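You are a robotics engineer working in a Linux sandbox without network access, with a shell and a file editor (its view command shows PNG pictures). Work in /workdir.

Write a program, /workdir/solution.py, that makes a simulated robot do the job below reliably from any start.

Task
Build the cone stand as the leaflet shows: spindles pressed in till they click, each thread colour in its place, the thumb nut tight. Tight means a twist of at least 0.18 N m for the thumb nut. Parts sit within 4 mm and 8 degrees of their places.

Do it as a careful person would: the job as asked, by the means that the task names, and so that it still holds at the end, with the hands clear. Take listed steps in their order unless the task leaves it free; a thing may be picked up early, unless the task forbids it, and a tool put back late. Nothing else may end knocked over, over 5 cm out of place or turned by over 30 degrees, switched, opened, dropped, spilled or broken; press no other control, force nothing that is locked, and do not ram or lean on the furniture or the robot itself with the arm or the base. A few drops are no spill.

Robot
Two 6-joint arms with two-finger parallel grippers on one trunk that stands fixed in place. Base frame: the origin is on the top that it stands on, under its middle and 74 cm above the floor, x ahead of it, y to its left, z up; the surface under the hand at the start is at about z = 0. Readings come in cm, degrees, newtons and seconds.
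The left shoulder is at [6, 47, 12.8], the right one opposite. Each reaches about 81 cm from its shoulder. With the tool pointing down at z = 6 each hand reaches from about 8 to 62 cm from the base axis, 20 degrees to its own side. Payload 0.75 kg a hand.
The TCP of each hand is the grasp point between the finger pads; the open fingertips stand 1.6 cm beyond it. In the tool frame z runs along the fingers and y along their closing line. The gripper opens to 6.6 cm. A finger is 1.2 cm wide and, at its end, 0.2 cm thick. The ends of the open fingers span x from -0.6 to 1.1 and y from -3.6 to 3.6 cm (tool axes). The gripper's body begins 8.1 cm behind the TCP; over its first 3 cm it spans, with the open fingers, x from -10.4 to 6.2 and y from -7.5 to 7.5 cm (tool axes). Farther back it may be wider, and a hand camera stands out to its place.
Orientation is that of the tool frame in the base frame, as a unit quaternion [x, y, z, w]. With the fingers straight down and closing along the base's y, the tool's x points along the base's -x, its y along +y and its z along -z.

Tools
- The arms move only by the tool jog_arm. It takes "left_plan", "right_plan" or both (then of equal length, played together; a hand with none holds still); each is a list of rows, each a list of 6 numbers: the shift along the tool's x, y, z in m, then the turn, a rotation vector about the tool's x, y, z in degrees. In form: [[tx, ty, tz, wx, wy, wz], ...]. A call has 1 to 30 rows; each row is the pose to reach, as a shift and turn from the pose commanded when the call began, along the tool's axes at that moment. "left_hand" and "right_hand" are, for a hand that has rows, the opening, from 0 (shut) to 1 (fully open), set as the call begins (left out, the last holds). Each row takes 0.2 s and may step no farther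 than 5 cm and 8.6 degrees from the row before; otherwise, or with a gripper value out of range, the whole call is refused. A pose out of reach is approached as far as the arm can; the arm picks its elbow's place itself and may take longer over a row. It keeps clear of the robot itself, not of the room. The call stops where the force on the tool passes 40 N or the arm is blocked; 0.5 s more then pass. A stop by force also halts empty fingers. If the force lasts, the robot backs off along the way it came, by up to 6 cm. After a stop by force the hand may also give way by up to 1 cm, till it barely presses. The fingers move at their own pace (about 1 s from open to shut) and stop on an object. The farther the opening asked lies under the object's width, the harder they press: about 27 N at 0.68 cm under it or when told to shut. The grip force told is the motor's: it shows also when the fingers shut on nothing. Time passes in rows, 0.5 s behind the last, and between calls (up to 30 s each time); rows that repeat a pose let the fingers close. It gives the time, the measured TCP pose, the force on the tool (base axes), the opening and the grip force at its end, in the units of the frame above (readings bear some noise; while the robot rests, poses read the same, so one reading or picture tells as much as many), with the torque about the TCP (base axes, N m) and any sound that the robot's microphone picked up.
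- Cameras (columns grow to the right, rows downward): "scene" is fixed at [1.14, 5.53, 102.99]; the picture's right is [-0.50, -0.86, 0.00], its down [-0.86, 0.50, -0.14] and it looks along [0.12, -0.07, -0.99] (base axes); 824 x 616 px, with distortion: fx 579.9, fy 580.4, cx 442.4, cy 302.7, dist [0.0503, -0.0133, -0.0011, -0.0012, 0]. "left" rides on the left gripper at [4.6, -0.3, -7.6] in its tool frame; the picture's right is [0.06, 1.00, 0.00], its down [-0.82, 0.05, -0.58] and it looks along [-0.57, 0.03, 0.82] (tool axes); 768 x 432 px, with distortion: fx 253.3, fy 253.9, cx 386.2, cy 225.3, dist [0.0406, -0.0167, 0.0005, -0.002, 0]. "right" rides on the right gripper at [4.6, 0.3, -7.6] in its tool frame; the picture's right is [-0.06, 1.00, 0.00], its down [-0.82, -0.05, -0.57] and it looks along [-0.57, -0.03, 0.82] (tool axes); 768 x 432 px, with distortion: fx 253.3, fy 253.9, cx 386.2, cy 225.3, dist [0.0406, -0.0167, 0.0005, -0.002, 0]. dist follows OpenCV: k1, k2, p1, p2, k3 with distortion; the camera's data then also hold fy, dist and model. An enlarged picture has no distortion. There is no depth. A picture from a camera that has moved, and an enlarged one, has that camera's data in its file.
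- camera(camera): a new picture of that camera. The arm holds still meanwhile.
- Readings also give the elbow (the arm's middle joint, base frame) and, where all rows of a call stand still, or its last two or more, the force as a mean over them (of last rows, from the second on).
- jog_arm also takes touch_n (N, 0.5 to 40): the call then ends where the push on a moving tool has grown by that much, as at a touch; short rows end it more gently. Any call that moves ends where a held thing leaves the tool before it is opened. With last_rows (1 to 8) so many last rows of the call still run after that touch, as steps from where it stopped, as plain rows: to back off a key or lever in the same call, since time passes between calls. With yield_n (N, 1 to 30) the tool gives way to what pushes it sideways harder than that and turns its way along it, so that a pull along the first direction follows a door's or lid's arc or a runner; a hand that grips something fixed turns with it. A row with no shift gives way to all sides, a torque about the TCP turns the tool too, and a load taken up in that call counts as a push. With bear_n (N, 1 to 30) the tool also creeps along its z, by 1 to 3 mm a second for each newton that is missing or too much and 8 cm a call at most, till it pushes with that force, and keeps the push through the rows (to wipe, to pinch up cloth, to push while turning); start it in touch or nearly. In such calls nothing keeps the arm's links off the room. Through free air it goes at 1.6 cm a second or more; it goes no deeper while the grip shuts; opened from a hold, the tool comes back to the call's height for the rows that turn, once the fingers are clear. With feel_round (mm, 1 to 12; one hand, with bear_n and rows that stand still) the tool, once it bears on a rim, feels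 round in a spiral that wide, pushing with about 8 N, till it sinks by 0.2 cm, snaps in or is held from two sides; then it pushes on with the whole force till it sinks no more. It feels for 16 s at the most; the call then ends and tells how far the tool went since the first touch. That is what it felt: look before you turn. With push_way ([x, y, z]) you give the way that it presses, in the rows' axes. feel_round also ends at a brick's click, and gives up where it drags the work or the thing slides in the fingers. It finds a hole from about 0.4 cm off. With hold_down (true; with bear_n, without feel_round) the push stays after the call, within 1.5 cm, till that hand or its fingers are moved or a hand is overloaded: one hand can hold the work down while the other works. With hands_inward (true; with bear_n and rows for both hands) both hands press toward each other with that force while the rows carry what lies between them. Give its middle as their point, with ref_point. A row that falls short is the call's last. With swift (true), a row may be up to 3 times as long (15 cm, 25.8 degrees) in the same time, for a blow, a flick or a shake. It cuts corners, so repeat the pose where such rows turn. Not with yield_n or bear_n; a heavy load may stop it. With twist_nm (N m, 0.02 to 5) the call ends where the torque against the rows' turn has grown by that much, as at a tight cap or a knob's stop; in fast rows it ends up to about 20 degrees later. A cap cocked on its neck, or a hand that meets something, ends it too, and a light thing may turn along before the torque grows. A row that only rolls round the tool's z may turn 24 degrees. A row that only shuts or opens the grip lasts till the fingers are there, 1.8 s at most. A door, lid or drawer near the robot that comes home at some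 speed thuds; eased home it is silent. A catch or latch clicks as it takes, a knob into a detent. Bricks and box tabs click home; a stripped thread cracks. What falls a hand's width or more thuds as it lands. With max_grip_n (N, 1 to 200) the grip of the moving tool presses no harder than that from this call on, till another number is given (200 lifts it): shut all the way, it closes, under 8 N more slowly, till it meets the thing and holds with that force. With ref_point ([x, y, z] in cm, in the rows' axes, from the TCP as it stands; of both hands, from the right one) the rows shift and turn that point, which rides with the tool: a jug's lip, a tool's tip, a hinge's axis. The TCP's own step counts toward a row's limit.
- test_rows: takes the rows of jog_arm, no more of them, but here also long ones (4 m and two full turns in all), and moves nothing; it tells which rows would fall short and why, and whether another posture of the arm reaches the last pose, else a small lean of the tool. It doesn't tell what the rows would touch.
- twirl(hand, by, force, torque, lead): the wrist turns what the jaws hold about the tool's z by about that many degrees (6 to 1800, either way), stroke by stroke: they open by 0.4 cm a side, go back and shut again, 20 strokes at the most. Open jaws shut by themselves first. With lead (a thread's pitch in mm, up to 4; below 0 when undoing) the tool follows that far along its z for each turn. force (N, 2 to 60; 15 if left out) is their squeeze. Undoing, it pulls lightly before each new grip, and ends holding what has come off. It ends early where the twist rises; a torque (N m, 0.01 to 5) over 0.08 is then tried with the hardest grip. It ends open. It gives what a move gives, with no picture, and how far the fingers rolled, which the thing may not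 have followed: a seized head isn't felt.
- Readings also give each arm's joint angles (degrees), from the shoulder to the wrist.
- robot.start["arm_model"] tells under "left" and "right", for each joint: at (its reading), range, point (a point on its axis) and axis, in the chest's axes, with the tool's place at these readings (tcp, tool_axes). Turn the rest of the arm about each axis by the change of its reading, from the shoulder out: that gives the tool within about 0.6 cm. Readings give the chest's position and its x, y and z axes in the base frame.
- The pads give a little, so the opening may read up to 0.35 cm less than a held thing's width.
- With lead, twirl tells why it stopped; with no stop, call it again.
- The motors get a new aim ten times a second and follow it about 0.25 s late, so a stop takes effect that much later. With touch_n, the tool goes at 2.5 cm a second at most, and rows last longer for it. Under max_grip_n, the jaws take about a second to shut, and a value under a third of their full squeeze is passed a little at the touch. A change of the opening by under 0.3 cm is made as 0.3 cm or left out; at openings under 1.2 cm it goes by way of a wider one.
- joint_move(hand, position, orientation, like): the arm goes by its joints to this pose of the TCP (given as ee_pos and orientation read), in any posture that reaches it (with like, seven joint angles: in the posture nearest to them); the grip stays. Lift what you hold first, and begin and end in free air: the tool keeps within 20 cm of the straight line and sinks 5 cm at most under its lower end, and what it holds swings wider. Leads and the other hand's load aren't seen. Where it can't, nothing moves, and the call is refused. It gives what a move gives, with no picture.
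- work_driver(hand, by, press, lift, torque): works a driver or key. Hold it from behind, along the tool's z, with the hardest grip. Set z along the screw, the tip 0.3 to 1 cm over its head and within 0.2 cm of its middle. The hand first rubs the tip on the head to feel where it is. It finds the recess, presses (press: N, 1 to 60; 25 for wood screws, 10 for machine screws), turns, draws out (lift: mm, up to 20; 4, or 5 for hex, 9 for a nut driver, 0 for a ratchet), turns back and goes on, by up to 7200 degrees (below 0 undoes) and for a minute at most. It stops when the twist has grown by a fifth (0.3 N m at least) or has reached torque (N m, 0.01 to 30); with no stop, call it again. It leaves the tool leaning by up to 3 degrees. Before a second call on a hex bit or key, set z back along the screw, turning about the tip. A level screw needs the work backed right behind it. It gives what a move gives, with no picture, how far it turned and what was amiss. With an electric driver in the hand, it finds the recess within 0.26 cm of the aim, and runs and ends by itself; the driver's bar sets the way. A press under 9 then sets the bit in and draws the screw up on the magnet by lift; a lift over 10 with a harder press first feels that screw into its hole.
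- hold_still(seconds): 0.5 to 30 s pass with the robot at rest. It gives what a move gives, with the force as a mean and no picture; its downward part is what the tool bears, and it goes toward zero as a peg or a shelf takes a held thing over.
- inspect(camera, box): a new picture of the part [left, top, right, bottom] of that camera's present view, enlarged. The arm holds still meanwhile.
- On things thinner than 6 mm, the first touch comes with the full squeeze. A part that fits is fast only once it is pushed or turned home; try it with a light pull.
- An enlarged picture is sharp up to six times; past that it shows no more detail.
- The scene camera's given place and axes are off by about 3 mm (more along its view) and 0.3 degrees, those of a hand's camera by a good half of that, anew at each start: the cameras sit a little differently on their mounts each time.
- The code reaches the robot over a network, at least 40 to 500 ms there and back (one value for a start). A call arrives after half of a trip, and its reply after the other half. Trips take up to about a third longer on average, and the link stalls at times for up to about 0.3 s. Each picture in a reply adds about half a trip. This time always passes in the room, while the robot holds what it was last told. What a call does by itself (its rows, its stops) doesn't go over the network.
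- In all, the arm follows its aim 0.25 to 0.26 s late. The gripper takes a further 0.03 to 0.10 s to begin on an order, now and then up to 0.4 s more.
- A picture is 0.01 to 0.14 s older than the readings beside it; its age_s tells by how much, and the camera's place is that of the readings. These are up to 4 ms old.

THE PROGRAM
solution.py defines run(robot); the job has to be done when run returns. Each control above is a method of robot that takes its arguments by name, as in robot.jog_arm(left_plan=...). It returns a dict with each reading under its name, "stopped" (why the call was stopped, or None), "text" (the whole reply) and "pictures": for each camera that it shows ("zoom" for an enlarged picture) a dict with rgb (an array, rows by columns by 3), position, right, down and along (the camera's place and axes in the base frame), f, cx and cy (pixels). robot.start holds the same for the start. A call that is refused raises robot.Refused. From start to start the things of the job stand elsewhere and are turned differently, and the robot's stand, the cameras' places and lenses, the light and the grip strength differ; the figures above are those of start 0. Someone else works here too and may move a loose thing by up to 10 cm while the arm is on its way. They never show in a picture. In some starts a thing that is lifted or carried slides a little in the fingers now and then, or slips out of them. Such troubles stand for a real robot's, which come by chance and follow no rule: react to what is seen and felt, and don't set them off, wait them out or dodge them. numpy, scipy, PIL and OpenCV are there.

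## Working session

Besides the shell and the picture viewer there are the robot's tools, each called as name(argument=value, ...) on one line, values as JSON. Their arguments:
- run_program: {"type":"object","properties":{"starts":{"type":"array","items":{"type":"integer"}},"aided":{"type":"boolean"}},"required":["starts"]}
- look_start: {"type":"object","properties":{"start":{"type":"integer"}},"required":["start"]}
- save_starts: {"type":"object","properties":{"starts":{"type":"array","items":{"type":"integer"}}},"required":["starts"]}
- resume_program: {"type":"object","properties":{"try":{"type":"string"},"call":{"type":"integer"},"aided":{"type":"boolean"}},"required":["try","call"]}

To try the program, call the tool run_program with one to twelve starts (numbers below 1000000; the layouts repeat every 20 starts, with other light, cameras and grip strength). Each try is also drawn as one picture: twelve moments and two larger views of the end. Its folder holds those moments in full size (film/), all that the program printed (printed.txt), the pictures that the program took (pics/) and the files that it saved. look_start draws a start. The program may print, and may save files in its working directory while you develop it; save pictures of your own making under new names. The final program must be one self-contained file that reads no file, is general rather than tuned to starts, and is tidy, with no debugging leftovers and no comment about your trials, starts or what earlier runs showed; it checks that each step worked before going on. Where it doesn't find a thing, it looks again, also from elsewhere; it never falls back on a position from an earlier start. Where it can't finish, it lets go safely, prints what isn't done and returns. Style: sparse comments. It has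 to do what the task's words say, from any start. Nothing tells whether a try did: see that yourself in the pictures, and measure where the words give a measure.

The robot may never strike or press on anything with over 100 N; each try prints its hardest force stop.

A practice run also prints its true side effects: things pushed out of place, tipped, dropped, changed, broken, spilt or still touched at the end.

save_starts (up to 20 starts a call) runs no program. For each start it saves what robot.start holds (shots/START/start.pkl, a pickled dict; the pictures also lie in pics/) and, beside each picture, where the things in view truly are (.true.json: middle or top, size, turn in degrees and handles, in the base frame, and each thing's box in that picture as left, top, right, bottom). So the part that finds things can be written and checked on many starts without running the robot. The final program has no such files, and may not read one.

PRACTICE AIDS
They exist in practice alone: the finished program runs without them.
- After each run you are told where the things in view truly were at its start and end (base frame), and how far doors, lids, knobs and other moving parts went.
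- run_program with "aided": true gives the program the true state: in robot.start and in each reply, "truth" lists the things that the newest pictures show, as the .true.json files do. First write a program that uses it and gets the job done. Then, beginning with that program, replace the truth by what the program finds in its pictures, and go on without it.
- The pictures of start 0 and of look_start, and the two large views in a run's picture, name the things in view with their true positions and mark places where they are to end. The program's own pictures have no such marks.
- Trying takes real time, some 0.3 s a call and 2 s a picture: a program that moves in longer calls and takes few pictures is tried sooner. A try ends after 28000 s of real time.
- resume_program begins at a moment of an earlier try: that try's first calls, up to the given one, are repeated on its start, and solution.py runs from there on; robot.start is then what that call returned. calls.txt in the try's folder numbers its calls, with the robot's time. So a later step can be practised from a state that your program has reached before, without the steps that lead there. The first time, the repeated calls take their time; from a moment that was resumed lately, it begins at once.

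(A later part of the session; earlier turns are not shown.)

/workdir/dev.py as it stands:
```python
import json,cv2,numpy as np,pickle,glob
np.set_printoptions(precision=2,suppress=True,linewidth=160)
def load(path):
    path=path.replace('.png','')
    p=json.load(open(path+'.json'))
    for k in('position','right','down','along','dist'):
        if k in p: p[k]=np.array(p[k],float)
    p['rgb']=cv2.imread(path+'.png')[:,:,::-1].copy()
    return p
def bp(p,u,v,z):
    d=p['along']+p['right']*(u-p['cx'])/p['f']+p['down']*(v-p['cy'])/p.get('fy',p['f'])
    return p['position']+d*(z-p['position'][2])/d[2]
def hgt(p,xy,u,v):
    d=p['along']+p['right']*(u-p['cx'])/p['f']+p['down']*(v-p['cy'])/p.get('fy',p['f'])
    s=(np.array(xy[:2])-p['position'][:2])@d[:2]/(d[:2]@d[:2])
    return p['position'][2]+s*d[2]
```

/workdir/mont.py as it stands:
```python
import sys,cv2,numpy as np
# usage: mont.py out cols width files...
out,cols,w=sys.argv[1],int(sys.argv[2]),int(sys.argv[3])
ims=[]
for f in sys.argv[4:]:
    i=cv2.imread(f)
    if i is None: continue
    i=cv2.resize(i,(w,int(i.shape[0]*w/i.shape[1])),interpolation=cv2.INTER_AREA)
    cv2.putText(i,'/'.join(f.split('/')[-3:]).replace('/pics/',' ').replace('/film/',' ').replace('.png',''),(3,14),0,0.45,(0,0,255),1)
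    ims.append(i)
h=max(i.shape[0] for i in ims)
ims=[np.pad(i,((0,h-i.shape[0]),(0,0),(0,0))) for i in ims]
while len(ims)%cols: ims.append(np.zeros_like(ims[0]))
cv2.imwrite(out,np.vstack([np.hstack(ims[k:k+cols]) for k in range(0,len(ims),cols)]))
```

```bash
cd /workdir; cat src/e_room.py src/f_cal.py src/g_find.py
```

```text
# ---------------------------------------------------------------- the room and ways through it

class Room:
    """The arms and everything they must keep clear of."""

    def __init__(self, robot):
        self.robot = robot
        self.arms = [Arm(robot, 'left'), Arm(robot, 'right')]
        self.things = []
        self.scene_shift = np.zeros(3)
        self.furniture = [(TRUNK, np.eye(4))] + [(ARM_FOOT, pose(arm.shoulder * (1, 1, 0))) for arm in self.arms]

    def other(self, arm):
        return self.arms[arm is self.arms[0]]

    def all(self, kind):
        return [thing for thing in self.things if thing.kind is kind]

    @property
    def base(self):
        return self.all(BASE)[0]

    def scene(self):
        reply = self.robot.camera(camera='scene')
        DEV.truth = reply.get('truth', [])  #dev
        view = View(reply['pictures']['scene'])
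        view.T = pose(self.scene_shift) @ view.T
        return view

    def screens(self, but=()):
        return ([(thing.kind.solid, thing.T, 0.1) for thing in self.things if thing not in but]
                + [arm.screen() for arm in self.arms] + [(TRUNK, np.eye(4), 0.3)])

    def solids(self, but=()):
        return self.furniture + [(thing.kind.solid, thing.T) for thing in self.things if thing not in but]

    def taken(self, point, but=()):
        return any(solid.distance(T, point[None]) < 0.3 for solid, T in self.solids(but))

    def cloud(self, arm=None, but=()):
        """Surface points of all things, and of the arm that is not this one."""
        points = [put(T, solid.cloud) for solid, T in self.solids(but)]
        if arm:
            other = self.other(arm)
            sleeve = lathe((-3, 3), (0, 4.5), (3, 3), sides=6)
            points += [put(other.tool, hand_solid(round(other.gap)).cloud),
                       (other.bones(other.u)[:, None] + sleeve).reshape(-1, 3)]
        return np.vstack(points)

    def clearance(self, arm, u, gap, cloud, load=None, floor=MAT):
        """The room left round the arm at u, and round its load: a solid with the tool's pose in its frame."""
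        T, hand = arm.tool_at(u), hand_solid(round(gap, 1))
        heights = put(T, hand.corners)[:, 2] - floor
        high = cloud[cloud[:, 2] > 9]
        room = [hand.distance(T, cloud, HAND_MARGINS), heights[2 * len(FINGER):].min() - 1,
                heights.min() + 0.6, arm.elbow_room(u) + 2.2, norm(high[:, None] - arm.bones(u)[-6:], axis=2).min() - 4.5]
        if load:
            solid, at = load[0], T @ inv(load[1])
            room += [solid.distance(at, cloud), put(at, solid.corners)[:, 2].min() - floor]
        return min(room)

    def route(self, arm, goal):
        """Joint waypoints to the goal: up, over and down, as low as leaves room."""
        cloud = self.cloud(arm, [arm.held])
        load = arm.held and (arm.held.kind.solid, arm.grasp)
        ends = [self.clearance(arm, u, arm.gap, cloud, load) for u in (arm.u, goal)]
        top = max(wrist_point(u)[1] for u in (arm.u, goal))

        def lifted(u, height, farthest):
            out = min(wrist_point(u)[0], farthest, np.sqrt(max(59.5 ** 2 - height ** 2, 0)))
            while arm.elbow_room(np.r_[u[0], fold(out, height)]) < 0.5:
                out += 1
            shift = put(spin(u[0]), (out - wrist_point(u)[0], 0, height - wrist_point(u)[1]))
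            return np.clip(arm.inverse(pose(shift) @ arm.forward(u)), LOWEST, HIGHEST)

        def spare(way):
            least = 9
            for a, b in zip(way, way[1:]):
                count = int(abs((b - a) * (1, 1, 1, 0.5, 0.5, 0.4)).max() / 1.6) + 2
                for u in np.linspace(a, b, count):
                    gone = [norm(arm.forward(u)[:3, 3] - arm.forward(end)[:3, 3]) for end in (way[0], way[-1])]
                    wanted = min(2.2, *(room - 0.3 + 0.15 * d for room, d in zip(ends, gone)))
                    least = min(least, self.clearance(arm, u, arm.gap, cloud, load) - wanted)
                    if least < -1:
                        return least
            return least

        ways = [[arm.u, goal]]
        for farthest, rise in [(60, r) for r in (0, 3, 7, 12, 18)] + [(f, r) for f in (42, 32) for r in (3, 9, 16, 24)]:
            height = min(top + rise, 48)
            up, down = (lifted(u, height, 60) for u in (arm.u, goal))
            ways.append([arm.u, up, lifted(arm.u, height, farthest), lifted(goal, height, farthest), down, goal])
        spares = []
        for way in ways:
            spares.append(spare(way))
            if spares[-1] >= 0:
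                return way
        DEV.note('tight way', np.array(spares), np.array(ends))  #dev
        return ways[np.argmax(spares)] if max(spares) > -0.8 else None

    def travel(self, arm, goal, gap=None):
        """Moves through free air to a tool pose or to joint readings."""
        if np.shape(goal) == (4, 4):
            if norm(goal[:3, 3] - arm.tool[:3, 3]) > 8:
                arm.fix = np.eye(4)
            goal = arm.joints_for(goal)
        way = self.route(arm, goal)
        if way is None and self.park(self.other(arm)):
            way = self.route(arm, goal)
        if way is None:
            raise Trouble('no free way for the %s arm' % arm.name)
        way = np.array(way)
        along = np.r_[0, np.cumsum(norm(np.diff(way, axis=0), axis=1) + 1e-6)]
        path = arm.paced(lambda s: np.array([np.interp(s * along[-1], along, joint) for joint in way.T]), 3.0)
        stopped = arm.play(path, gap)
        if stopped or norm(arm.forward(arm.u)[:3, 3] - arm.forward(goal)[:3, 3]) > 2:
            DEV.note('travel', arm.reply['text'])  #dev
            raise Trouble('the %s arm did not get there: %s' % (arm.name, stopped))

    def park(self, arm):
        if abs(arm.u - arm.home).max() > 5:
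            self.travel(arm, arm.home)
            return True


# ---------------------------------------------------------------- calibration

def fit_fingers(arm, view):
    """Places the camera on the hand by where the fingers show."""
    changes, (matched,) = align([(view, finger_edges(arm.gap), lambda D: inv(arm.told_mount) @ D[0])],
                                [(0.2, 0.2, 0.25, 0.1, 0.1, 0.1)], (0.5, 0.35, 0.2, 0.1, 0.08))
    if matched.mean() > 0.6:
        arm.mount = pose(-changes[0][:3, 3]) @ arm.told_mount
    DEV.note('fingers', arm.name, changes[0][:3, 3], matched.mean())  #dev


def sighting(arm, target, heading, tilt, distance, off_axis=16):
    """The tool pose from which the camera sees the target just over the fingertips."""
    R = lean(heading, tilt)
    return pose(target - put(R, arm.mount[:3, 3] + distance * spin(-off_axis, 1)[:3, 2]), R)


def find_camera(room, arm, view, base, slack):
    """The camera's true pose from a picture of the base, when it may be turned by up to slack degrees."""
    tone = cv2.GaussianBlur(view.tone('white'), (0, 0), 1.5)
    rim = BASE.fixed[(BASE.fixed[:, 9] == 1)]
    inner, outer = (put(inv(view.T) @ base.T, rim[:, :3] + side * 0.4 * rim[:, 6:9]) for side in (-1, 1))
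    sweep = np.arange(-slack, slack + 0.1, 0.7)
    turns = turn(box(sweep, sweep, np.linspace(-slack, slack, 7) * 0.7))
    fingers = np.zeros(tone.shape, np.float32)
    for finger in np.split(hand_solid(round(arm.gap, 1)).corners[:2 * len(FINGER)], 2):
        corners = put(inv(arm.mount), finger[finger[:, 2] > -6])
        cv2.fillConvexPoly(fingers, cv2.convexHull(view.pixels(corners).astype(np.int32)), 1)
    inner, outer = (view.pixels(np.einsum('kij,nj->kni', turns, points)) for points in (inner, outer))
    clear = view.shows(outer) & (view.sample(inner, fingers) + view.sample(outer, fingers) == 0)
    scores = np.where(clear, np.tanh(view.sample(inner, tone) - view.sample(outer, tone)), 0.4).mean(1)
    view.T = view.T @ pose(R=turns[scores.argmax()].T)
    for spread, reaches in ((1.5, (1.0, 0.7, 0.5, 0.3)), (0.7, (0.3, 0.2, 0.15))):
        M = inv(view.T) @ base.T
        edges = edges_in(view, BASE, base.T, room.screens([base])[:len(room.things) - 1])
        edges = edges[~hand_solid(round(arm.gap, 1)).hides(put(arm.mount @ M, edges[:, :3]), arm.mount[:3, 3], 0.25)]
        changes, (matched,) = align([(view, edges, lambda D: inv(D[0]) @ M)], [spread * np.array([1, 1, 1, 3, 3, 3])], reaches)
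        view.T = view.T @ changes[0]
    return view.T, matched


def calibrate(room, arm):
    """Learns the joints' offsets from pictures of the base."""
    base = room.base
    target = put(base.T, (0, 0, PLATE))
    outward = heading_of(target - arm.shoulder)
    seen = []

    def misfit(x):
        errors = [x[:6] / 2.5, x[6:] / (0.9, 0.9, 0.3)]
        for u, T, distance in seen:
            error = inv(T) @ pose(x[6:]) @ arm.forward(u + x[:6]) @ arm.mount
            errors += [error[:3, 3] / 0.3, angles(error) / 0.5, (put(error, (0, 0, distance)) - (0, 0, distance)) / 0.15]
        return np.concatenate(errors)

    for swing, tilt, distance, off_axis in ((0, 15, 30, 22), (55, 10, 25, 18), (0, 42, 27, 16), (-50, 25, 27, 18),
                                            (15, 8, 38, 40), (25, 25, 30, 18), (-25, 15, 32, 25)):
        T = sighting(arm, target, outward + swing * arm.side, tilt, distance, off_axis)
        u = arm.joints_for(T)
        if len(seen) == 5 or not arm.reaches(u) or room.clearance(arm, u, WIDEST, room.cloud(arm)) < 2.5:
            continue
        room.travel(arm, T, WIDEST)
        view = arm.look()
        if not seen:
            fit_fingers(arm, view)
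            view.T = arm.tool @ arm.mount
        T, matched = find_camera(room, arm, view, base, 8 if len(seen) < 1 else 4)
        DEV.note('cal', arm.name, swing, tilt, matched.mean(), matched.sum(), (T - arm.tool @ arm.mount)[:3, 3], angles(T @ inv(arm.tool @ arm.mount)))  #dev
        if matched.sum() > 45 and matched.mean() > 0.5:
            seen.append((arm.u, T, distance))
            x = least_squares(misfit, np.zeros(9), loss='soft_l1').x
            arm.offsets, arm.shift = x[:6], x[6:]
    DEV.note('offsets', arm.name, arm.offsets, arm.shift)  #dev
    DEV.keep('cal', (arm.name, seen, arm.mount))  #dev
    if len(seen) < 3:
        raise Trouble('the %s camera does not find the base' % arm.name)


# ---------------------------------------------------------------- finding things

def resting(kind, place, yaw, fallen=False, floor=MAT):
    """The pose of a part with its middle over the place, standing or on its side."""
    R = spin(yaw)
    if fallen:
        z0, r0, z1, r1, _ = kind.flanks[0]
        R = R @ spin(90 + np.degrees(np.arctan2(r0 - r1, z1 - z0)), 0)
    T = R @ pose(-kind.solid.middle)
    return pose((*place[:2], floor - put(T, kind.solid.corners)[:, 2].min())) @ T


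def refine(view, kind, T, screens, rise=0.3, tilt=0.5, reaches=(0.6, 0.4, 0.25, 0.15)):
    """Fits a part's edges, starting from T. Gives its pose, the share of edges that match and their number."""
    middle = put(T, kind.solid.middle)
    changes, (matched,) = align([(view, edges_in(view, kind, T, screens), lambda D: inv(view.T) @ about(middle, D[0]) @ T)],
                                [(0.6, 0.6, rise, tilt, tilt, 0.01 if kind.round and T[2, 2] > 0.9 else 5)], reaches)
    return about(middle, changes[0]) @ T, matched.sum() / max(len(matched), 12), matched.sum()


def spot(room, view, kind, poses, radius, but=(), least=0.55):
    """The likeliest part of that kind round the poses that is not known yet: (merit, pose), or None."""
    screens, found = room.screens(but), []
    step = 0.6 if norm(kind.solid.high - kind.solid.low) > 16 and kind is not MAST else 0.35
    for score, T in [(0.7, T) for T in poses if radius < 3] + scan(view, kind, poses, radius, step):
        middle = put(T, kind.solid.middle)
        if len(found) == 5:
            break
        if not in_sight(view, middle[None], [(solid, at, 0.5) for solid, at, _ in screens])[0] or room.taken(middle, but):
            continue
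        T, share, _ = refine(view, kind, T, screens, 0.05, 0.1) if kind is SPINDLE else refine(view, kind, T, screens, 0.3, 3 if kind.round else 0.1)
        found.append(((score + share) / 2, T))
    DEV.cands = [round(f[0], 2) for f in sorted(found, key=lambda pair: -pair[0])]  #dev
    found = max(found, key=lambda pair: pair[0], default=None)
    return found if found and found[0] > least else None


PARTS = [('base', BASE, 1), ('leaflet', LEAFLET, 1), ('spindle block', BLOCK, 1), ('red cone', CONES[0], 1),
         ('yellow cone', CONES[1], 1), ('blue cone', CONES[2], 1), ('guide bar', BAR, 1), ('foam pad', PAD, 3),
         ('cone holder', HOLDER, 3), ('mast', MAST, 1), ('thumb nut', NUT, 1)]


def stances(kind, place, any_way=False):
    """The ways in which a part may rest at the place: as laid out, or in any way."""
    if kind is LEAFLET:
        return [resting(kind, place, 0, floor=0)]
    if kind.round:
        fallen = range(0, 180 if kind is SPINDLE else 360, 12) if any_way and kind.flanks else ()
        return [resting(kind, place, 0)] + [resting(kind, place, yaw, True) for yaw in fallen]
    yaws = range(0, 360, 5) if any_way else (0,) if kind is BLOCK else (0, 180)
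    return [resting(kind, place, yaw, kind is MAST, MAT + 0.7 * (kind is MAST)) for yaw in yaws]


def survey(room, views, least, any_way=False):
    """Adds the parts that are still unknown and show in the views. Gives the names of those that stay unknown."""
    missing = []
    for name, kind, count in PARTS:
        for _ in range(count - len(room.all(kind))):
            place, radius = ((50, 0), 18) if kind is LEAFLET else ((24, 0), 40)
            found = [spot(room, view, kind, stances(kind, place, any_way and not kind.round), radius, least=least)
                     for view in views]
            found = max(filter(None, found), key=lambda pair: pair[0], default=None)
            if not found:
                missing.append(name)
                break
            DEV.note('found', name, found[0], put(found[1], kind.solid.middle), heading_of(found[1][:3, 0]))  #dev
            room.things.append(Thing(name, kind, found[1]))
            if kind is BLOCK:
                room.things += [Thing('spindle', SPINDLE, found[1] @ pose((0, y, 0.5))) for y in (-4.8, 0, 4.8)]
    return missing


def overview(room, arm):
    """Pictures of the arm's side of the table by its own camera."""
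    for x, y, distance in ((32, 24, 32), (12, 22, 32), (38, 5, 34)):
        target = np.array([x, y * arm.side, 0])
        poses = [sighting(arm, target, heading, tilt, distance) for heading in range(0, 360, 20) for tilt in (0, 15, 30)]
        cloud = room.cloud(arm)
        for T in sorted(poses, key=lambda T: arm.strain(T) + T[2, 2] * 4)[:12]:
            if arm.strain(T) < 9 and room.clearance(arm, arm.joints_for(T), WIDEST, cloud) > 2:
                room.travel(arm, T, WIDEST)
                yield arm.look()
                break
```

```bash
cd /workdir; cat src/h_pick.py src/i_fit.py src/j_job.py
```

```text
# ---------------------------------------------------------------- grasping

PINCH = np.array([0.45, 0, 0.9])
HOVER = 5.5


class Grip:
    """A way to hold a part: the tool's pose in the part's frame."""

    def __init__(self, kind, point, width, heading, tilt, cost):
        self.T = pose(point) @ lean(heading, tilt) @ pose(-PINCH)
        self.T = raised(self.T, max(0, 0.25 - put(self.T, FINGER)[:, 2].min()))
        self.width, self.opening = width, min(width + 2.2, WIDEST)
        self.cost = cost + (abs(tilt) / 30) ** 1.5 + (tilt < 0)
        self.fits = hand_solid(round(self.opening, 1)).distance(self.T, kind.solid.cloud, HAND_MARGINS) > 0.15


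@lru_cache(None)
def grips(kind):
    tilts = (0, 10, 20, 28, 35, 42, 50, 57, 64, 70, -10, -20, -30, -40, -50, -60)
    if kind is BAR:
        spots = [((0, 0, 0.6), 2.6, 0, 0.5), ((-3.5, 0, 0.6), 1.3, 0, 0)]
        spots += [((-6.4, y, 0.6), 1.8, 90, 0.5) for y in (-2.8, 2.8)]
        found = [Grip(kind, point, width, heading + back, tilt, cost)
                 for point, width, heading, cost in spots for back in (0, 180) for tilt in tilts]
    else:
        heights, width = {SPINDLE: ((4.0, 5.5, 7.0), 1.0), PAD: ((0.5,), 5.6), HOLDER: ((3.2,), 2.9), MAST: ((13.5,), 1.4),
                          NUT: ((0.75,), 2.6)}.get(kind, ((6.6,), 4.4))
        found = [Grip(kind, (0, 0, height), width, 0, tilt, k) for k, height in enumerate(heights) for tilt in tilts]
    return [grip for grip in found if grip.fits]


def floor_under(thing):
    return min(thing.corners[:, 2].min(), MAT)


def pick_poses(thing, grip):
    """The poses of the tool for a grip, each with the pose from which it comes."""
    floor = floor_under(thing)
    for S in thing.kind.spins:
        T = thing.T @ S @ grip.T
        if T[2, 2] < -0.3 and abs(T[2, 1]) < 0.3:
            T = raised(T, np.clip(floor + 0.2 - put(T, FINGER)[:, 2].min(), 0, 0.6))
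            yield T, T @ pose((0, 0, -HOVER)), raised(T, 3.5)


class Seat:
    """Where a part goes: its pose on a carrier, and how far it slides on from the mouth."""

    def __init__(self, carrier, place, entry, drops=(0.0,)):
        self.carrier, self.place, self.entry, self.drops = carrier, place, entry, drops

    @property
    def T(self):
        return self.carrier.T @ self.place

    def above(self, T, height):
        return pose(height * self.carrier.T[:3, 2]) @ T

    def height_of(self, thing):
        return (thing.T[:3, 3] - self.T[:3, 3]) @ self.carrier.T[:3, 2]


def place_poses(kind, seat, grasp, drop=0.0):
    """The seated poses of the tool, each with the poses that it passes."""
    for S in kind.spins:
        T = seat.T @ S @ grasp
        yield seat.above(T, drop), seat.above(T, seat.entry + 2), seat.above(T, drop) @ pose((0, 0, -4))


def easiest(room, arm, options, opening, cloud, floor, limit=np.inf):
    """The option, a list of poses, with least strain and most room: (cost, its first pose)."""
    best = limit, None
    for strain, poses in options:
        if strain >= best[0]:
            break
        clear = 9
        for T in poses:
            clear = min(clear, room.clearance(arm, arm.joints_for(T), opening, cloud, floor=floor))
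            if clear < 0.3:
                break
        if clear >= 0.3 and strain + 3 * max(0, 0.8 - clear) < best[0]:
            best = strain + 3 * max(0, 0.8 - clear), poses[0]
    return best


def by_strain(arm, options):
    options = [(max(arm.strain(T) for T in poses), poses) for poses in options]
    return sorted((option for option in options if option[0] < np.inf), key=lambda option: option[0])


def placing(room, arm, kind, seat, grasp, opening, cloud, limit=np.inf):
    """The best way to seat a part: (cost, the tool's seated pose, the height over it at which to let go)."""
    best = limit, None, 0
    for drop in seat.drops:
        options = by_strain(arm, place_poses(kind, seat, grasp, drop))
        cost, T = easiest(room, arm, options, opening, cloud, MAT - 0.2, best[0] - drop)
        if T is not None:
            best = cost + drop, seat.above(T, -drop), drop
    return best


def plan(room, thing, seat):
    """The best arm, grip and tool pose with which to take a thing to its seat: (cost, arm, grip, pose), or None."""
    cloud, floor = room.cloud(but=[thing]), floor_under(thing)
    choices = []
    for arm, grip in product(room.arms, grips(thing.kind)):
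        picks = by_strain(arm, pick_poses(thing, grip))
        places = picks and by_strain(arm, place_poses(thing.kind, seat, grip.T))
        if places:
            choices.append((grip.cost + picks[0][0] + places[0][0], arm, grip, picks))
    best = np.inf, None
    for bound, arm, grip, picks in sorted(choices, key=lambda choice: choice[0]):
        if bound >= best[0]:
            break
        cost, T = easiest(room, arm, picks, grip.opening, cloud, floor, best[0] - grip.cost)
        if T is not None:
            cost += grip.cost
            more, at, _ = placing(room, arm, thing.kind, seat, grip.T, min(grip.width + 1, WIDEST), cloud, best[0] - cost)
            if at is not None:
                best = cost + more, arm, grip, T
    return best if best[1] else None


def settled(view, kind, T, floor):
    """The level pose on the floor that looks most like T from the camera."""
    middle = put(T, kind.solid.middle)
    if T[2, 2] > 0.8 or not kind.round:
        axis = T[:3, abs(T[2, :3]).argmax()]
        axis = axis * np.sign(axis[2])
        T = about(middle, pose(R=turn(unit(np.cross(axis, UP)) * angle_of(axis, UP)))) @ T
    ray = middle - view.T[:3, 3]
    return pose(ray * (floor - put(T, kind.solid.corners)[:, 2].min()) / ray[2]) @ T


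def locate(room, arm, thing):
    """Finds the thing again with the hand's camera; whether it did."""
    kind, screens, floor = thing.kind, room.screens([thing]), thing.corners[:, 2].min()
    for radius in (2.5, 13):
        near = (thing.corners[:, None] + box((-2.5, 2.5), (-2.5, 2.5), (0,))).reshape(-1, 3)
        view = arm.look(near if radius < 5 else None)
        poses = [thing.T] + [thing.T @ about(kind.solid.middle, spin(180, 0))] * (kind is MAST)
        found = spot(room, view, kind, poses, radius, [thing], 0.5)
        if found:
            slim, reaches = kind in (SPINDLE, MAST), (0.4, 0.25, 0.12, 0.08)
            T, share, _ = refine(view, kind, settled(view, kind, found[1], floor), screens, 0.05 if slim else 0.2, 0.1, reaches)
            tilted, better, _ = refine(view, kind, found[1], screens, 0.4, 8, reaches)
            DEV.note('locate', thing.name, found[0], np.array([share, better]), 'moved', (T - thing.T)[:3, 3], 'z', T[2, 3], 'free', angle_of(tilted[:3, 2], UP), (tilted - T)[:3, 3])  #dev
            if better > share + 0.07 and not slim:
                T, share = tilted, better
            refine(view, kind, T, screens, 0.01, 0.01, (0.08,)); DEV.shot(thing.name)  #dev
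            if share > 0.5:
                thing.T = T
                return True
    return False


def pick(room, thing, seat):
    """Takes the thing with a grip that suits the seat. Gives the arm, or None if there is no such grip."""
    for _ in range(4):
        choice = plan(room, thing, seat)
        if not choice:
            return None
        _, arm, grip, T = choice
        DEV.note('plan', thing.name, arm.name, choice[0], 'tilt', angle_of(grip.T[:3, 2], -UP), 'at', put(grip.T, PINCH), arm.joints_for(T))  #dev
        room.travel(arm, T @ pose((0, 0, -HOVER)), grip.opening)
        before, middle = thing.T, thing.middle
        if not locate(room, arm, thing):
            raise Lost(thing)
        T = thing.T @ inv(before) @ T
        if norm(thing.middle - middle) < 1.3 and norm(angles(thing.T @ inv(before))) < 5 and arm.strain(T) < np.inf:
            break
    else:
        raise Trouble('the %s does not keep still' % thing.name)
    arm.slide(T @ pose((0, 0, -2.2)))
    arm.trim(T @ pose((0, 0, -2.2)), PINCH, 0.2, 1)
    arm.slide(T, 0.7)
    arm.trim(T, PINCH, 0.1, 3)
    arm.jaws(0, max_grip_n=6 if thing.kind is PAD else 200)
    DEV.note('grip', thing.name, arm.gap, grip.width, put(inv(T), put(arm.tool, PINCH)) - PINCH, arm.reply[arm.name + '_grasp_force'])  #dev
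    if not grip.width - 0.7 < arm.gap < grip.width + 0.5:
        arm.jaws(grip.opening)
        arm.slide(T @ pose((0, 0, -HOVER)))
        raise Trouble('the fingers missed the %s' % thing.name)
    miss = put(inv(T), put(arm.tool, PINCH)) - PINCH
    arm.held, arm.grasp, arm.width = thing, inv(thing.T) @ T @ pose(miss * (1, 0, 1)), arm.gap
    arm.slide(raised(arm.tool, 3.5), 1.0)
    return arm


# ---------------------------------------------------------------- fitting parts

def watch(room, watcher, point, others=()):
    """Brings a free hand's camera to where it sees the point, from another side than the other cameras."""
    cloud, screens = room.cloud(watcher), room.screens([room.other(watcher).held])
    screens = [screen for screen in screens if not np.allclose(screen[1], watcher.tool)]
    targets = point + box((-0.8, 0.8), (-0.8, 0.8), (0.3, 1.6))
    poses = [sighting(watcher, point, heading, tilt, distance, off_axis) for heading in range(0, 360, 15)
             for tilt, off_axis in ((10, 32), (25, 28), (40, 22), (55, 16)) for distance in (21, 27, 34)]
    options = []
    for T in poses + [watcher.tool]:
        ray = put(T, watcher.mount[:3, 3]) - point
        if angle_of(-ray, put(pose(R=T), spin(-24, 1)[:3, 2])) < 17:
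            alike = sum(max(0, 60 - min(angle_of(ray, other), angle_of(ray, -other))) / 12 for other in others)
            stays = np.allclose(T, watcher.tool)
            options.append((watcher.strain(T) + norm(ray) / 12 + abs(angle_of(ray, UP) - 56) / 20 + alike - 1.5 * stays, T))
    best = 12, None
    for cost, T in sorted(options, key=lambda option: option[0]):
        if cost >= best[0]:
            break
        eye = put(T, watcher.mount[:3, 3])
        hidden = np.any([solid.hides(put(inv(at), targets), put(inv(at), eye), grown) for solid, at, grown in screens], 0)
        cost += 5 * hidden.mean()
        if cost < best[0] and room.clearance(watcher, watcher.joints_for(T), WIDEST, cloud) > 2.2:
            best = cost, T
    DEV.note('watch', best[0])  #dev
    if best[1] is not None and not np.allclose(best[1], watcher.tool):
        room.travel(watcher, best[1], WIDEST)
    return best[1] is not None


def gauge(room, arm, carrier, views, scales=(1, 0.4)):
    """Measures the held part and its carrier in the views, one by each hand.

    Gives the share of the part's edges that matched, and that of the stand's.
    """
    part, base, arms = arm.held, room.base, (arm, room.other(arm))
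    marks = [base] + [carrier] * (carrier is not base)
    for scale in scales:
        tools, in_hand = [each.tool for each in arms], inv(arm.grasp)

        def stand(D, thing):
            T = about(thing.T[:3, 3], D[2]) @ thing.T if thing in marks[1:] else thing.T
            return about(base.T[:3, 3], D[1]) @ T

        def camera(D, k):
            return tools[k] @ D[3 + k] @ arms[k].mount

        def link(k, thing):
            edges = edges_in(views[k], thing.kind, thing.T, room.screens([thing]))
            if thing is part:
                return views[k], edges, lambda D: inv(camera(D, k)) @ tools[0] @ D[3] @ about(PINCH, D[0]) @ in_hand
            return views[k], edges, lambda D: inv(camera(D, k)) @ stand(D, thing)

        spreads = [(0.25, 0.06, 0.25, 0.7, 3, 0.7), (0.1, 0.1, 0.005, 0.01, 0.01, 0.3),
                   (0.03, 0.03, 0.03, 1.5, 1.5, 0.01 if carrier.kind.round else 2)]
        spreads += [(0.25, 0.25, 0.2, 0.5, 0.5, 0.5)] * len(views)
        links = [link(k, thing) for thing in [part] + marks for k in range(len(views))]
        D, matched = align(links, scale * np.array(spreads), scale * np.array([0.6, 0.45, 0.3, 0.22]))
        if scale < 1: DEV.shot('gauge ' + part.name)  #dev
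        DEV.note('  gauge slip', D[0][:3, 3], angles(D[0]), 'base', D[1][:2, 3], 'post', angles(D[2]), 'tool', D[3][:3, 3], angles(D[3]), ' '.join('%d/%d' % (m.sum(), len(m)) for m in matched))  #dev
        for thing, T in [(thing, stand(D, thing)) for thing in room.things if thing.built]:
            thing.T = T
        for k, view in enumerate(views):
            view.T, arms[k].fix = camera(D, k), arms[k].fix @ D[3 + k]
        arm.grasp = inv(about(PINCH, D[0]) @ in_hand)
        arm.follow()
    return [np.concatenate(found).sum() / max(sum(map(len, found)), 15)
            for found in (matched[:len(views)], matched[len(views):])]


def check_hold(arm):
    if arm.held and arm.gap < arm.width - 0.45:
        thing, arm.held = arm.held, None
        raise Lost(thing)


def line_up(room, arm, seat):
    """Brings the held part over its seat. Gives its turn on the seat and the height at which to let go."""
    part, watcher = arm.held, room.other(arm)
    for _ in range(4):
        _, T, drop = placing(room, arm, part.kind, seat, arm.grasp, min(arm.width + 1, WIDEST), room.cloud(but=[part]))
        if T is None:
            raise Trouble('the %s cannot be fitted as it is held' % part.name)
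        turned = inv(seat.T) @ T @ inv(arm.grasp)
        room.travel(arm, seat.above(T, seat.entry + 1.8))
        check_hold(arm)
        mouth = put(seat.T, seat.entry * UP)
        views = [arm.look()]
        if watch(room, watcher, mouth, [views[0].T[:3, 3] - mouth]):
            near = mouth + box((-6, 6), (-6, 6), (-2, 6))
            views.append(watcher.look(np.vstack([near, room.base.corners]) if mouth[2] < 15 else near))
        shares = gauge(room, arm, seat.carrier, views)
        off = inv(seat.above(seat.T @ turned @ arm.grasp, seat.entry + 1.8)) @ arm.tool
        DEV.note('lined', part.name, np.array(shares), off[:3, 3], angles(off), 'release', drop)  #dev
        if min(shares) > 0.4 and norm(off[:3, 3]) < 1.2 and norm(angles(off)) < 5:
            return turned, drop
    raise Trouble('the %s does not show over its place' % part.name)


def enter(room, arm, seat, depth=0.8):
    """Leads the held part's foot through the mouth. Gives the tool's seated pose and the height at which to let go."""
    part, watcher = arm.held, room.other(arm)
    for aside in 0.12 * np.array([(0, 0, 0), (0, 0, 0), (1, 1, 0), (-1, -1, 0), (1, -1, 0), (-1, 1, 0)]):
        turned, drop = line_up(room, arm, seat)

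        def goal(height):
            return seat.above(seat.T @ pose(aside) @ turned @ arm.grasp, seat.entry + height)

        arm.slide(goal(0.9), 0.6)
        arm.trim(goal(0.5), inv(arm.grasp)[:3, 3], 0.1, 2)
        near = put(seat.T, seat.entry * UP) + box((-4, 4), (-4, 4), (-2, 4))
        gauge(room, arm, seat.carrier, [arm.look(near), watcher.look(near)], (0.4,))
        foot = inv(arm.grasp)[:3, 3]
        arm.trim(goal(0.45), foot)
        arm.sink(goal(-depth), foot)
        sunk = seat.entry - seat.height_of(part)
        DEV.note('enter', part.name, 'sunk', sunk, put(inv(seat.T), part.T[:3, 3])[:2], 'F', arm.force)  #dev
        if sunk > 0.5 * depth:
            return goal(-seat.entry), drop
        arm.slide(goal(1.8), 0.8)
    raise Trouble('the %s does not go in' % part.name)


def press(arm, T, point, forces, travel):
    """Presses down ever harder till it clicks or has gone too far; whether it clicked."""
    for newtons in forces:
        arm.bear(T, point, newtons)
        dev_say(arm, 'press %d' % newtons)  #dev
        if any(sound in arm.reply['text'] for sound in ('snap', 'click')):
            return True
        if arm.reply['stopped'] or put(arm.tool, point)[2] < put(T, point)[2] - travel:
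            break
    return False


def let_go(arm, back=4):
    thing, arm.held = arm.held, None
    if arm.pushed is not None:
        arm.play(np.linspace(arm.pushed, arm.u, 4)[1:])
    arm.jaws(min(arm.width + 1.1, WIDEST))
    arm.slide(arm.tool @ pose((0, 0, -back)), 1.0)
    return thing


# ---------------------------------------------------------------- the job

def get_ready(room):
    """Finds all parts and calibrates both arms."""
    for arm in room.arms:
        room.park(arm)
    views = [room.scene()]
    if 'base' in survey(room, views, 0.7):
        survey(room, views, 0.65, True)
    if not room.all(BASE):
        raise Trouble('the base is not to be seen')
    room.base.built = True
    room.furniture.append((CLUTTER, pose(room.base.middle * (0, 1, 0))))
    for arm in room.arms:
        calibrate(room, arm)
        room.park(arm)
    shift = np.mean([arm.shift for arm in room.arms], 0) * (1, 1, 0)
    room.scene_shift = -shift
    for arm in room.arms:
        arm.shift = arm.shift - shift
    for item in room.things + views:
        item.T = pose(-shift) @ item.T
    for arm in room.arms:
        if survey(room, views, 0.7):
            for view in overview(room, arm):
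                views.append(view)
                if not survey(room, [view], 0.7):
                    break
            room.park(arm)
    return survey(room, views, 0.6, True)
```

```bash
cd /workdir; cat src/dev.py m_osc.py notes.sh resume.py build.py; ls runs | tail -20
```

```text
class Dev:
    on = False; n = 0; log = []; tag = ''
    def overlay(self, links, D, matched, owner):
        self.last = (links, D, matched, owner)
    def draw(self, name):
        links, D, matched, owner = self.last; ims = {}
        for k, (view, edges, place) in enumerate(links):
            im = ims.setdefault(id(view), view.rgb[:, :, ::-1].copy())
            if len(edges):
                for p, ok in zip(view.trace(place(D), edges)[0], matched[owner == k]):
                    cv2.circle(im, (int(p[0] * 16), int(p[1] * 16)), 20, (0, 200, 0) if ok else (0, 0, 255), -1, cv2.LINE_AA, 4)
        for j, im in enumerate(ims.values()):
            cv2.imwrite('%s_%d.jpg' % (name, j), im)
    def shot(self, tag):
        self.n += 1; self.draw('f%03d_%s' % (self.n, tag.replace(' ', '')))
    def note(self, *a):
        with open('notes.txt', 'a') as f:
            f.write(' '.join(np.array2string(np.asarray(x), precision=2, suppress_small=True, max_line_width=300) if isinstance(x, (np.ndarray, float, np.floating)) else str(x) for x in a) + '\n')
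    def heard(self, arm):
        extra = [l for l in arm.reply['text'].split('\n') if not l.startswith(('left_', 'right_', 'time', 'chest')) and 'joints allow' not in l]
        if extra: self.note('  !!', arm.name, 'call', self.calls, ' / '.join(extra)[:200])
    def keep(self, name, x):
        import pickle
        with open(name + '.pkl', 'ab') as f: pickle.dump(x, f)
DEV = Dev()
def dev_truth(tag, names=None):
    for t in DEV.truth:
        if 'foot_top_z' in t and (names is None or t['name'] in names): DEV.note('   TRUE', tag, t['name'], t['centre'], t['yaw'], t['tilt'], t['foot_top_z'])
def dev_say(arm, tag):
    DEV.note(' >', tag, 'tcp', arm.tool[:3, 3], 'tilt', angles(arm.tool @ spin(180, 1)), 'F', arm.force, 'gap', arm.gap)
KINDS = [BASE, SPINDLE, PAD, HOLDER, *CONES, MAST, BAR, NUT, BLOCK, LEAFLET]
def dev_save(room, tag):
    import pickle
    st = dict(things=[(t.name, KINDS.index(t.kind), t.T, t.built) for t in room.things], scene=room.scene_shift, clutter=room.furniture[-1][1],
              arms=[{**{k: getattr(a, k) for k in ('offsets', 'shift', 'fix', 'slack', 'grasp', 'width', 'mount', 'told_mount', 'u', 'gap', 'pushed')}, 'held': room.things.index(a.held) if a.held else None,
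                     'lens': (a.lens.f, a.lens.centre, a.lens.distortion)} for a in room.arms], calls=DEV.calls)
    pickle.dump(st, open('state_%s.pkl' % tag, 'wb')); DEV.note('STATE', tag, 'call', DEV.calls)
def dev_load(robot, st):
    start = dict(robot.start)
    if 'chest position' not in start: start['chest position'] = (0, 0, 12.8)
    pic = dict(rgb=np.zeros((432, 768, 3), np.uint8), right=(1, 0, 0), down=(0, 1, 0), along=(0, 0, 1), position=(0, 0, 0), f=1, cx=1, cy=1)
    start['pictures'] = dict(left=pic, right=pic)
    for h in ('left', 'right'):
        for k, v in (('_ee_pos', (30, 0, 20)), ('_orientation', (0, 1, 0, 0)), ('_finger_gap', 6.6), ('_contact_force', (0, 0, 0))): start.setdefault(h + k, v)
    robot.start = start
    room = Room(robot); room.scene_shift = st['scene']; room.furniture.append((CLUTTER, st['clutter']))
    for n, k, T, b in st['things']:
        room.things.append(Thing(n, KINDS[k], T)); room.things[-1].built = b
    for a, d in zip(room.arms, st['arms']):
        d = dict(d); h = d.pop('held'); a.lens.f, a.lens.centre, a.lens.distortion = d.pop('lens')
        for k, v in d.items(): setattr(a, k, v)
        a.held = None if h is None else room.things[h]
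    DEV.calls = st['calls']
    return room
class Counted:
    def __init__(s, robot): s.r = robot; s.start = robot.start; s.Refused = robot.Refused; DEV.calls = 0
    def __getattr__(s, n):
        def call(**k):
            DEV.calls += 1; return getattr(s.r, n)(**k)
        return call
def dev_guard(f):
    def run(robot):
        try: f(Counted(robot))
        except Exception as e:
            import traceback; DEV.note('CRASH', traceback.format_exc()); print('CRASH', repr(e)[:150])
    return run
@dev_guard
def run(robot):
    room = Room(robot); get_ready(room); dev_save(room, 'ready'); base = room.base
    hole = sorted(HOLES, key=lambda h: put(base.T, (*h, 0))[1])[1]
    seat = Seat(base, pose((*hole, 0.8)), 1.2)
    thing = min((t for t in room.all(SPINDLE) if not t.built), key=lambda t: t.T[1, 3])
    arm = pick(room, thing, seat); part = thing; rng = np.random.default_rng(1)
    for rep in range(7):
        turned, drop = line_up(room, arm, seat)
        foot = inv(arm.grasp)[:3, 3]; aside = np.zeros(2)
        goal = lambda h: seat.above(seat.T @ pose((*aside, 0)) @ turned @ arm.grasp, seat.entry + h)
        height = lambda: seat.height_of(part) - seat.entry
        state = lambda: np.r_[height(), put(inv(seat.T), part.T[:3, 3])[:2]]
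        arm.slide(goal(0.8), 0.6)
        for tap in range(5):
            aside = rng.uniform(-.12, .12, 2) * (tap > 0); log = [state()]; stalls = 0
            for k in range(9):
                h = height()
                arm.creep(goal(h - 0.25), foot); log.append(state())
                stalls = stalls + 1 if h - 0.1 < height() < 0.2 else 0
                if stalls == 2 or height() < -0.4: break
            DEV.keep('taps', (rep, aside, np.array(log), arm.force, arm.pushed - arm.u))
            arm.play([arm.steered(goal(0.5), foot)] * 2)
            if height() < 0.25: arm.play([arm.steered(goal(0.5), foot)] * 2)
        arm.slide(goal(1.8), 0.8)
#!/bin/bash
# notes.sh run [egrep-exclude]
grep -Ev "${2:-^found|^cal|^fingers|^offsets}" /workdir/runs/$1/notes.txt | sed -E 's/ +/ /g; s/\[ /[/g; s/ \]/]/g; s/([^0-9])0\.([0-9])/\1.\2/g' | cut -c1-${3:-200}
import sys,pickle,base64,subprocess
# resume.py run tag main : embeds a saved state as STATE
raw=open('runs/%s/state_%s.pkl'%(sys.argv[1],sys.argv[2]),'rb').read()
open('/tmp/state_src.py','w').write('import pickle,base64\nSTATE = pickle.loads(base64.b64decode(%r))\n'%base64.b64encode(raw))
subprocess.run(['python3','build.py','/tmp/state_src.py',sys.argv[3]]); print('call',pickle.loads(raw)['calls'])
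import sys,glob,re
# build.py [final] [main file]
final='final' in sys.argv
main=[a for a in sys.argv[1:] if a!='final']
s=''.join(open(f).read() for f in sorted(glob.glob('src/[a-y]_*.py')))
if final:
    s=''.join(l for l in s.splitlines(True) if '#dev' not in l).rstrip()+'\n'
else:
    s+='\n'+open('src/dev.py').read()+''.join('\n'+open(m).read() for m in main)
open('solution.py','w').write(s); compile(s,'solution.py','exec'); print(len(s.splitlines()),'lines')
005_start3
005_start4
005_start6
005_start8
006_start18
007_start18
008_start18
008_start19
009_start19
009_start3
010_start19
010_start3
011_start19
012_start19
013_start19
014_start3
014_start5
015_start19
015_start3
015_start5
```

```bash
cd /workdir; ls runs/015_start3 runs/015_start3/film | head -70; ./notes.sh 015_start3 '^found|^cal|^fingers|^offsets|trim' 190 | head -60; cat runs/015_start3/printed.txt | tail -20
```

```text
runs/015_start3:
cal.pkl
calls.txt
f001_spindle_0.jpg
f002_gaugespindle_0.jpg
f002_gaugespindle_1.jpg
f003_gaugespindle_0.jpg
f003_gaugespindle_1.jpg
f004_gaugespindle_0.jpg
f004_gaugespindle_1.jpg
f005_gaugespindle_0.jpg
f005_gaugespindle_1.jpg
f006_gaugespindle_0.jpg
f006_gaugespindle_1.jpg
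f007_gaugespindle_0.jpg
f007_gaugespindle_1.jpg
f008_gaugespindle_0.jpg
f008_gaugespindle_1.jpg
film
film.png
moves.pkl
notes.txt
pics
printed.txt
solution.py
state_ready.pkl
taps.pkl

runs/015_start3/film:
00_0s.png
01_7s.png
02_34s.png
03_52s.png
04_66s.png
05_84s.png
06_95s.png
07_113s.png
08_127s.png
09_143s.png
10_169s.png
11_180s.png
STATE ready call 25
plan spindle left .53 tilt 10. at [0. 0. 4.] [-56.38 5.19 117.76 -4.75 49.5 24.29]
locate spindle .81 [.89 .94] moved [-.1 .1 -.03] z 1.25 free 9.21 [.28 -.81 .59]
grip spindle .87 1. [.03 -.05 .03] 32.7
watch 2.42
 gauge slip [-.26 .05 .09] [1.08 3.19 -.22] base [-0. .01] post [0. 0. 0.] tool [.04 .05 .14] [.15 .17 -.02] 19/40 18/25 52/55 220/228
 gauge slip [-.01 -0. -.01] [-.02 .34 .01] base [-0. -.01] post [0. 0. 0.] tool [0. -0. -.01] [.01 0. -.01] 13/40 13/26 49/54 173/227
lined spindle [.39 .79] [-.21 .31 .2] [1.09 3.79 -.18] release 0.
watch 2.42
 gauge slip [-.06 .07 .28] [.51 9.45 -.21] base [0. .01] post [0. 0. 0.] tool [-.02 -.01 .01] [.13 .14 .04] 28/39 8/26 52/55 215/228
 gauge slip [.06 0. -.04] [.01 -.52 -.01] base [-0. -.01] post [0. 0. 0.] tool [.01 -.01 -.02] [-.03 -.05 -.03] 17/42 11/37 47/50 173/228
lined spindle [.35 .79] [-.16 .25 .54] [.33 9.26 -.62] release 0.
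watch 3.
 gauge slip [-.15 -.02 .07] [-.64 .97 .29] base [.01 -.01] post [0. 0. 0.] tool [-0. .01 -.02] [.05 -.06 -.01] 29/42 12/27 59/60 203/218
 gauge slip [.09 0. -.04] [-.05 -.82 .01] base [-0. -0.] post [0. 0. 0.] tool [.01 -.01 -.01] [-.05 -.06 -.01] 18/41 15/39 53/60 181/219
lined spindle [.41 .84] [.23 -.12 .28] [-.54 .44 .5] release 0.
watch 1.51
 gauge slip [.27 -.13 -.47] [1.23 10.07 -.47] base [.01 -.01] post [0. 0. 0.] tool [.02 -0. -.05] [.23 .17 -.12] 25/38 2/31 71/79 215/219
 gauge slip [-.02 .01 .01] [-.03 .41 .02] base [-0. 0.] post [0. 0. 0.] tool [-.02 -.01 -0.] [.01 .02 -.04] 19/42 1/29 60/68 185/219
lined spindle [.28 .85] [-.09 -.03 -.64] [1.17 10.37 -.7] release 0.
watch 1.52
 gauge slip [.06 -.04 .07] [.13 -.32 -.08] base [-0. -.01] post [0. 0. 0.] tool [.04 .04 -.03] [-.04 -.02 .05] 15/42 4/28 77/80 208/215
 gauge slip [.01 0. 0.] [-.02 -.09 .02] base [-0. -0.] post [0. 0. 0.] tool [-0. -.01 0.] [-.04 -.01 -.07] 7/41 2/35 64/79 181/215
lined spindle [.12 .83] [.42 .04 .32] [-.03 .42 .13] release 0.
watch 1.51
 gauge slip [-.13 -.03 .1] [.18 -.56 -.12] base [-0. .01] post [0. 0. 0.] tool [-.01 -.01 .04] [.13 .41 .16] 14/41 4/33 96/99 210/215
 gauge slip [.01 -0. -.01] [0. -.22 -0.] base [-0. -0.] post [0. 0. 0.] tool [-0. -.01 .01] [-.06 .04 -.01] 7/41 2/35 81/98 176/216
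lined spindle [.12 .82] [-.17 -.02 .13] [.14 -.37 .13] release 0.
watch 1.51
 gauge slip [.15 -.08 1.02] [.48 -6.57 -.26] base [0. 0.] post [0. 0. 0.] tool [-.01 .01 -0.] [-.03 -.03 -.02] 20/41 11/34 88/90 210/216
 gauge slip [-.01 -0. .01] [0. -.26 0.] base [-0. -0.] post [0. 0. 0.] tool [-0. -.01 0.] [-.05 .01 -.03] 10/41 10/48 75/90 180/213
lined spindle [.22 .84] [.32 -.1 1.01] [.51 -6.86 -.42] release 0.
CRASH Traceback (most recent call last):
 File "solution.py", line 1381, in run
 try: f(Counted(robot))
 ~^^^^^^^^^^^^^^^^
 File "solution.py", line 1394, in run
 turned, drop = line_up(room, arm, seat)
 ~~~~~~~^^^^^^^^^^^^^^^^^
 File "solution.py", line 1238, in line_up
 raise Trouble('the %s does not show over its place' % part.name)
<run_path>.Trouble: the spindle does not show over its place

CRASH Trouble('the spindle does not show over its place')
```

```bash
cd /workdir/runs/015_start3; python3 ../../mont.py /tmp/m.jpg 2 700 f002_gaugespindle_0.jpg f002_gaugespindle_1.jpg f004_gaugespindle_0.jpg f004_gaugespindle_1.jpg f005_gaugespindle_0.jpg f005_gaugespindle_1.jpg
```

```text
(no output)
```

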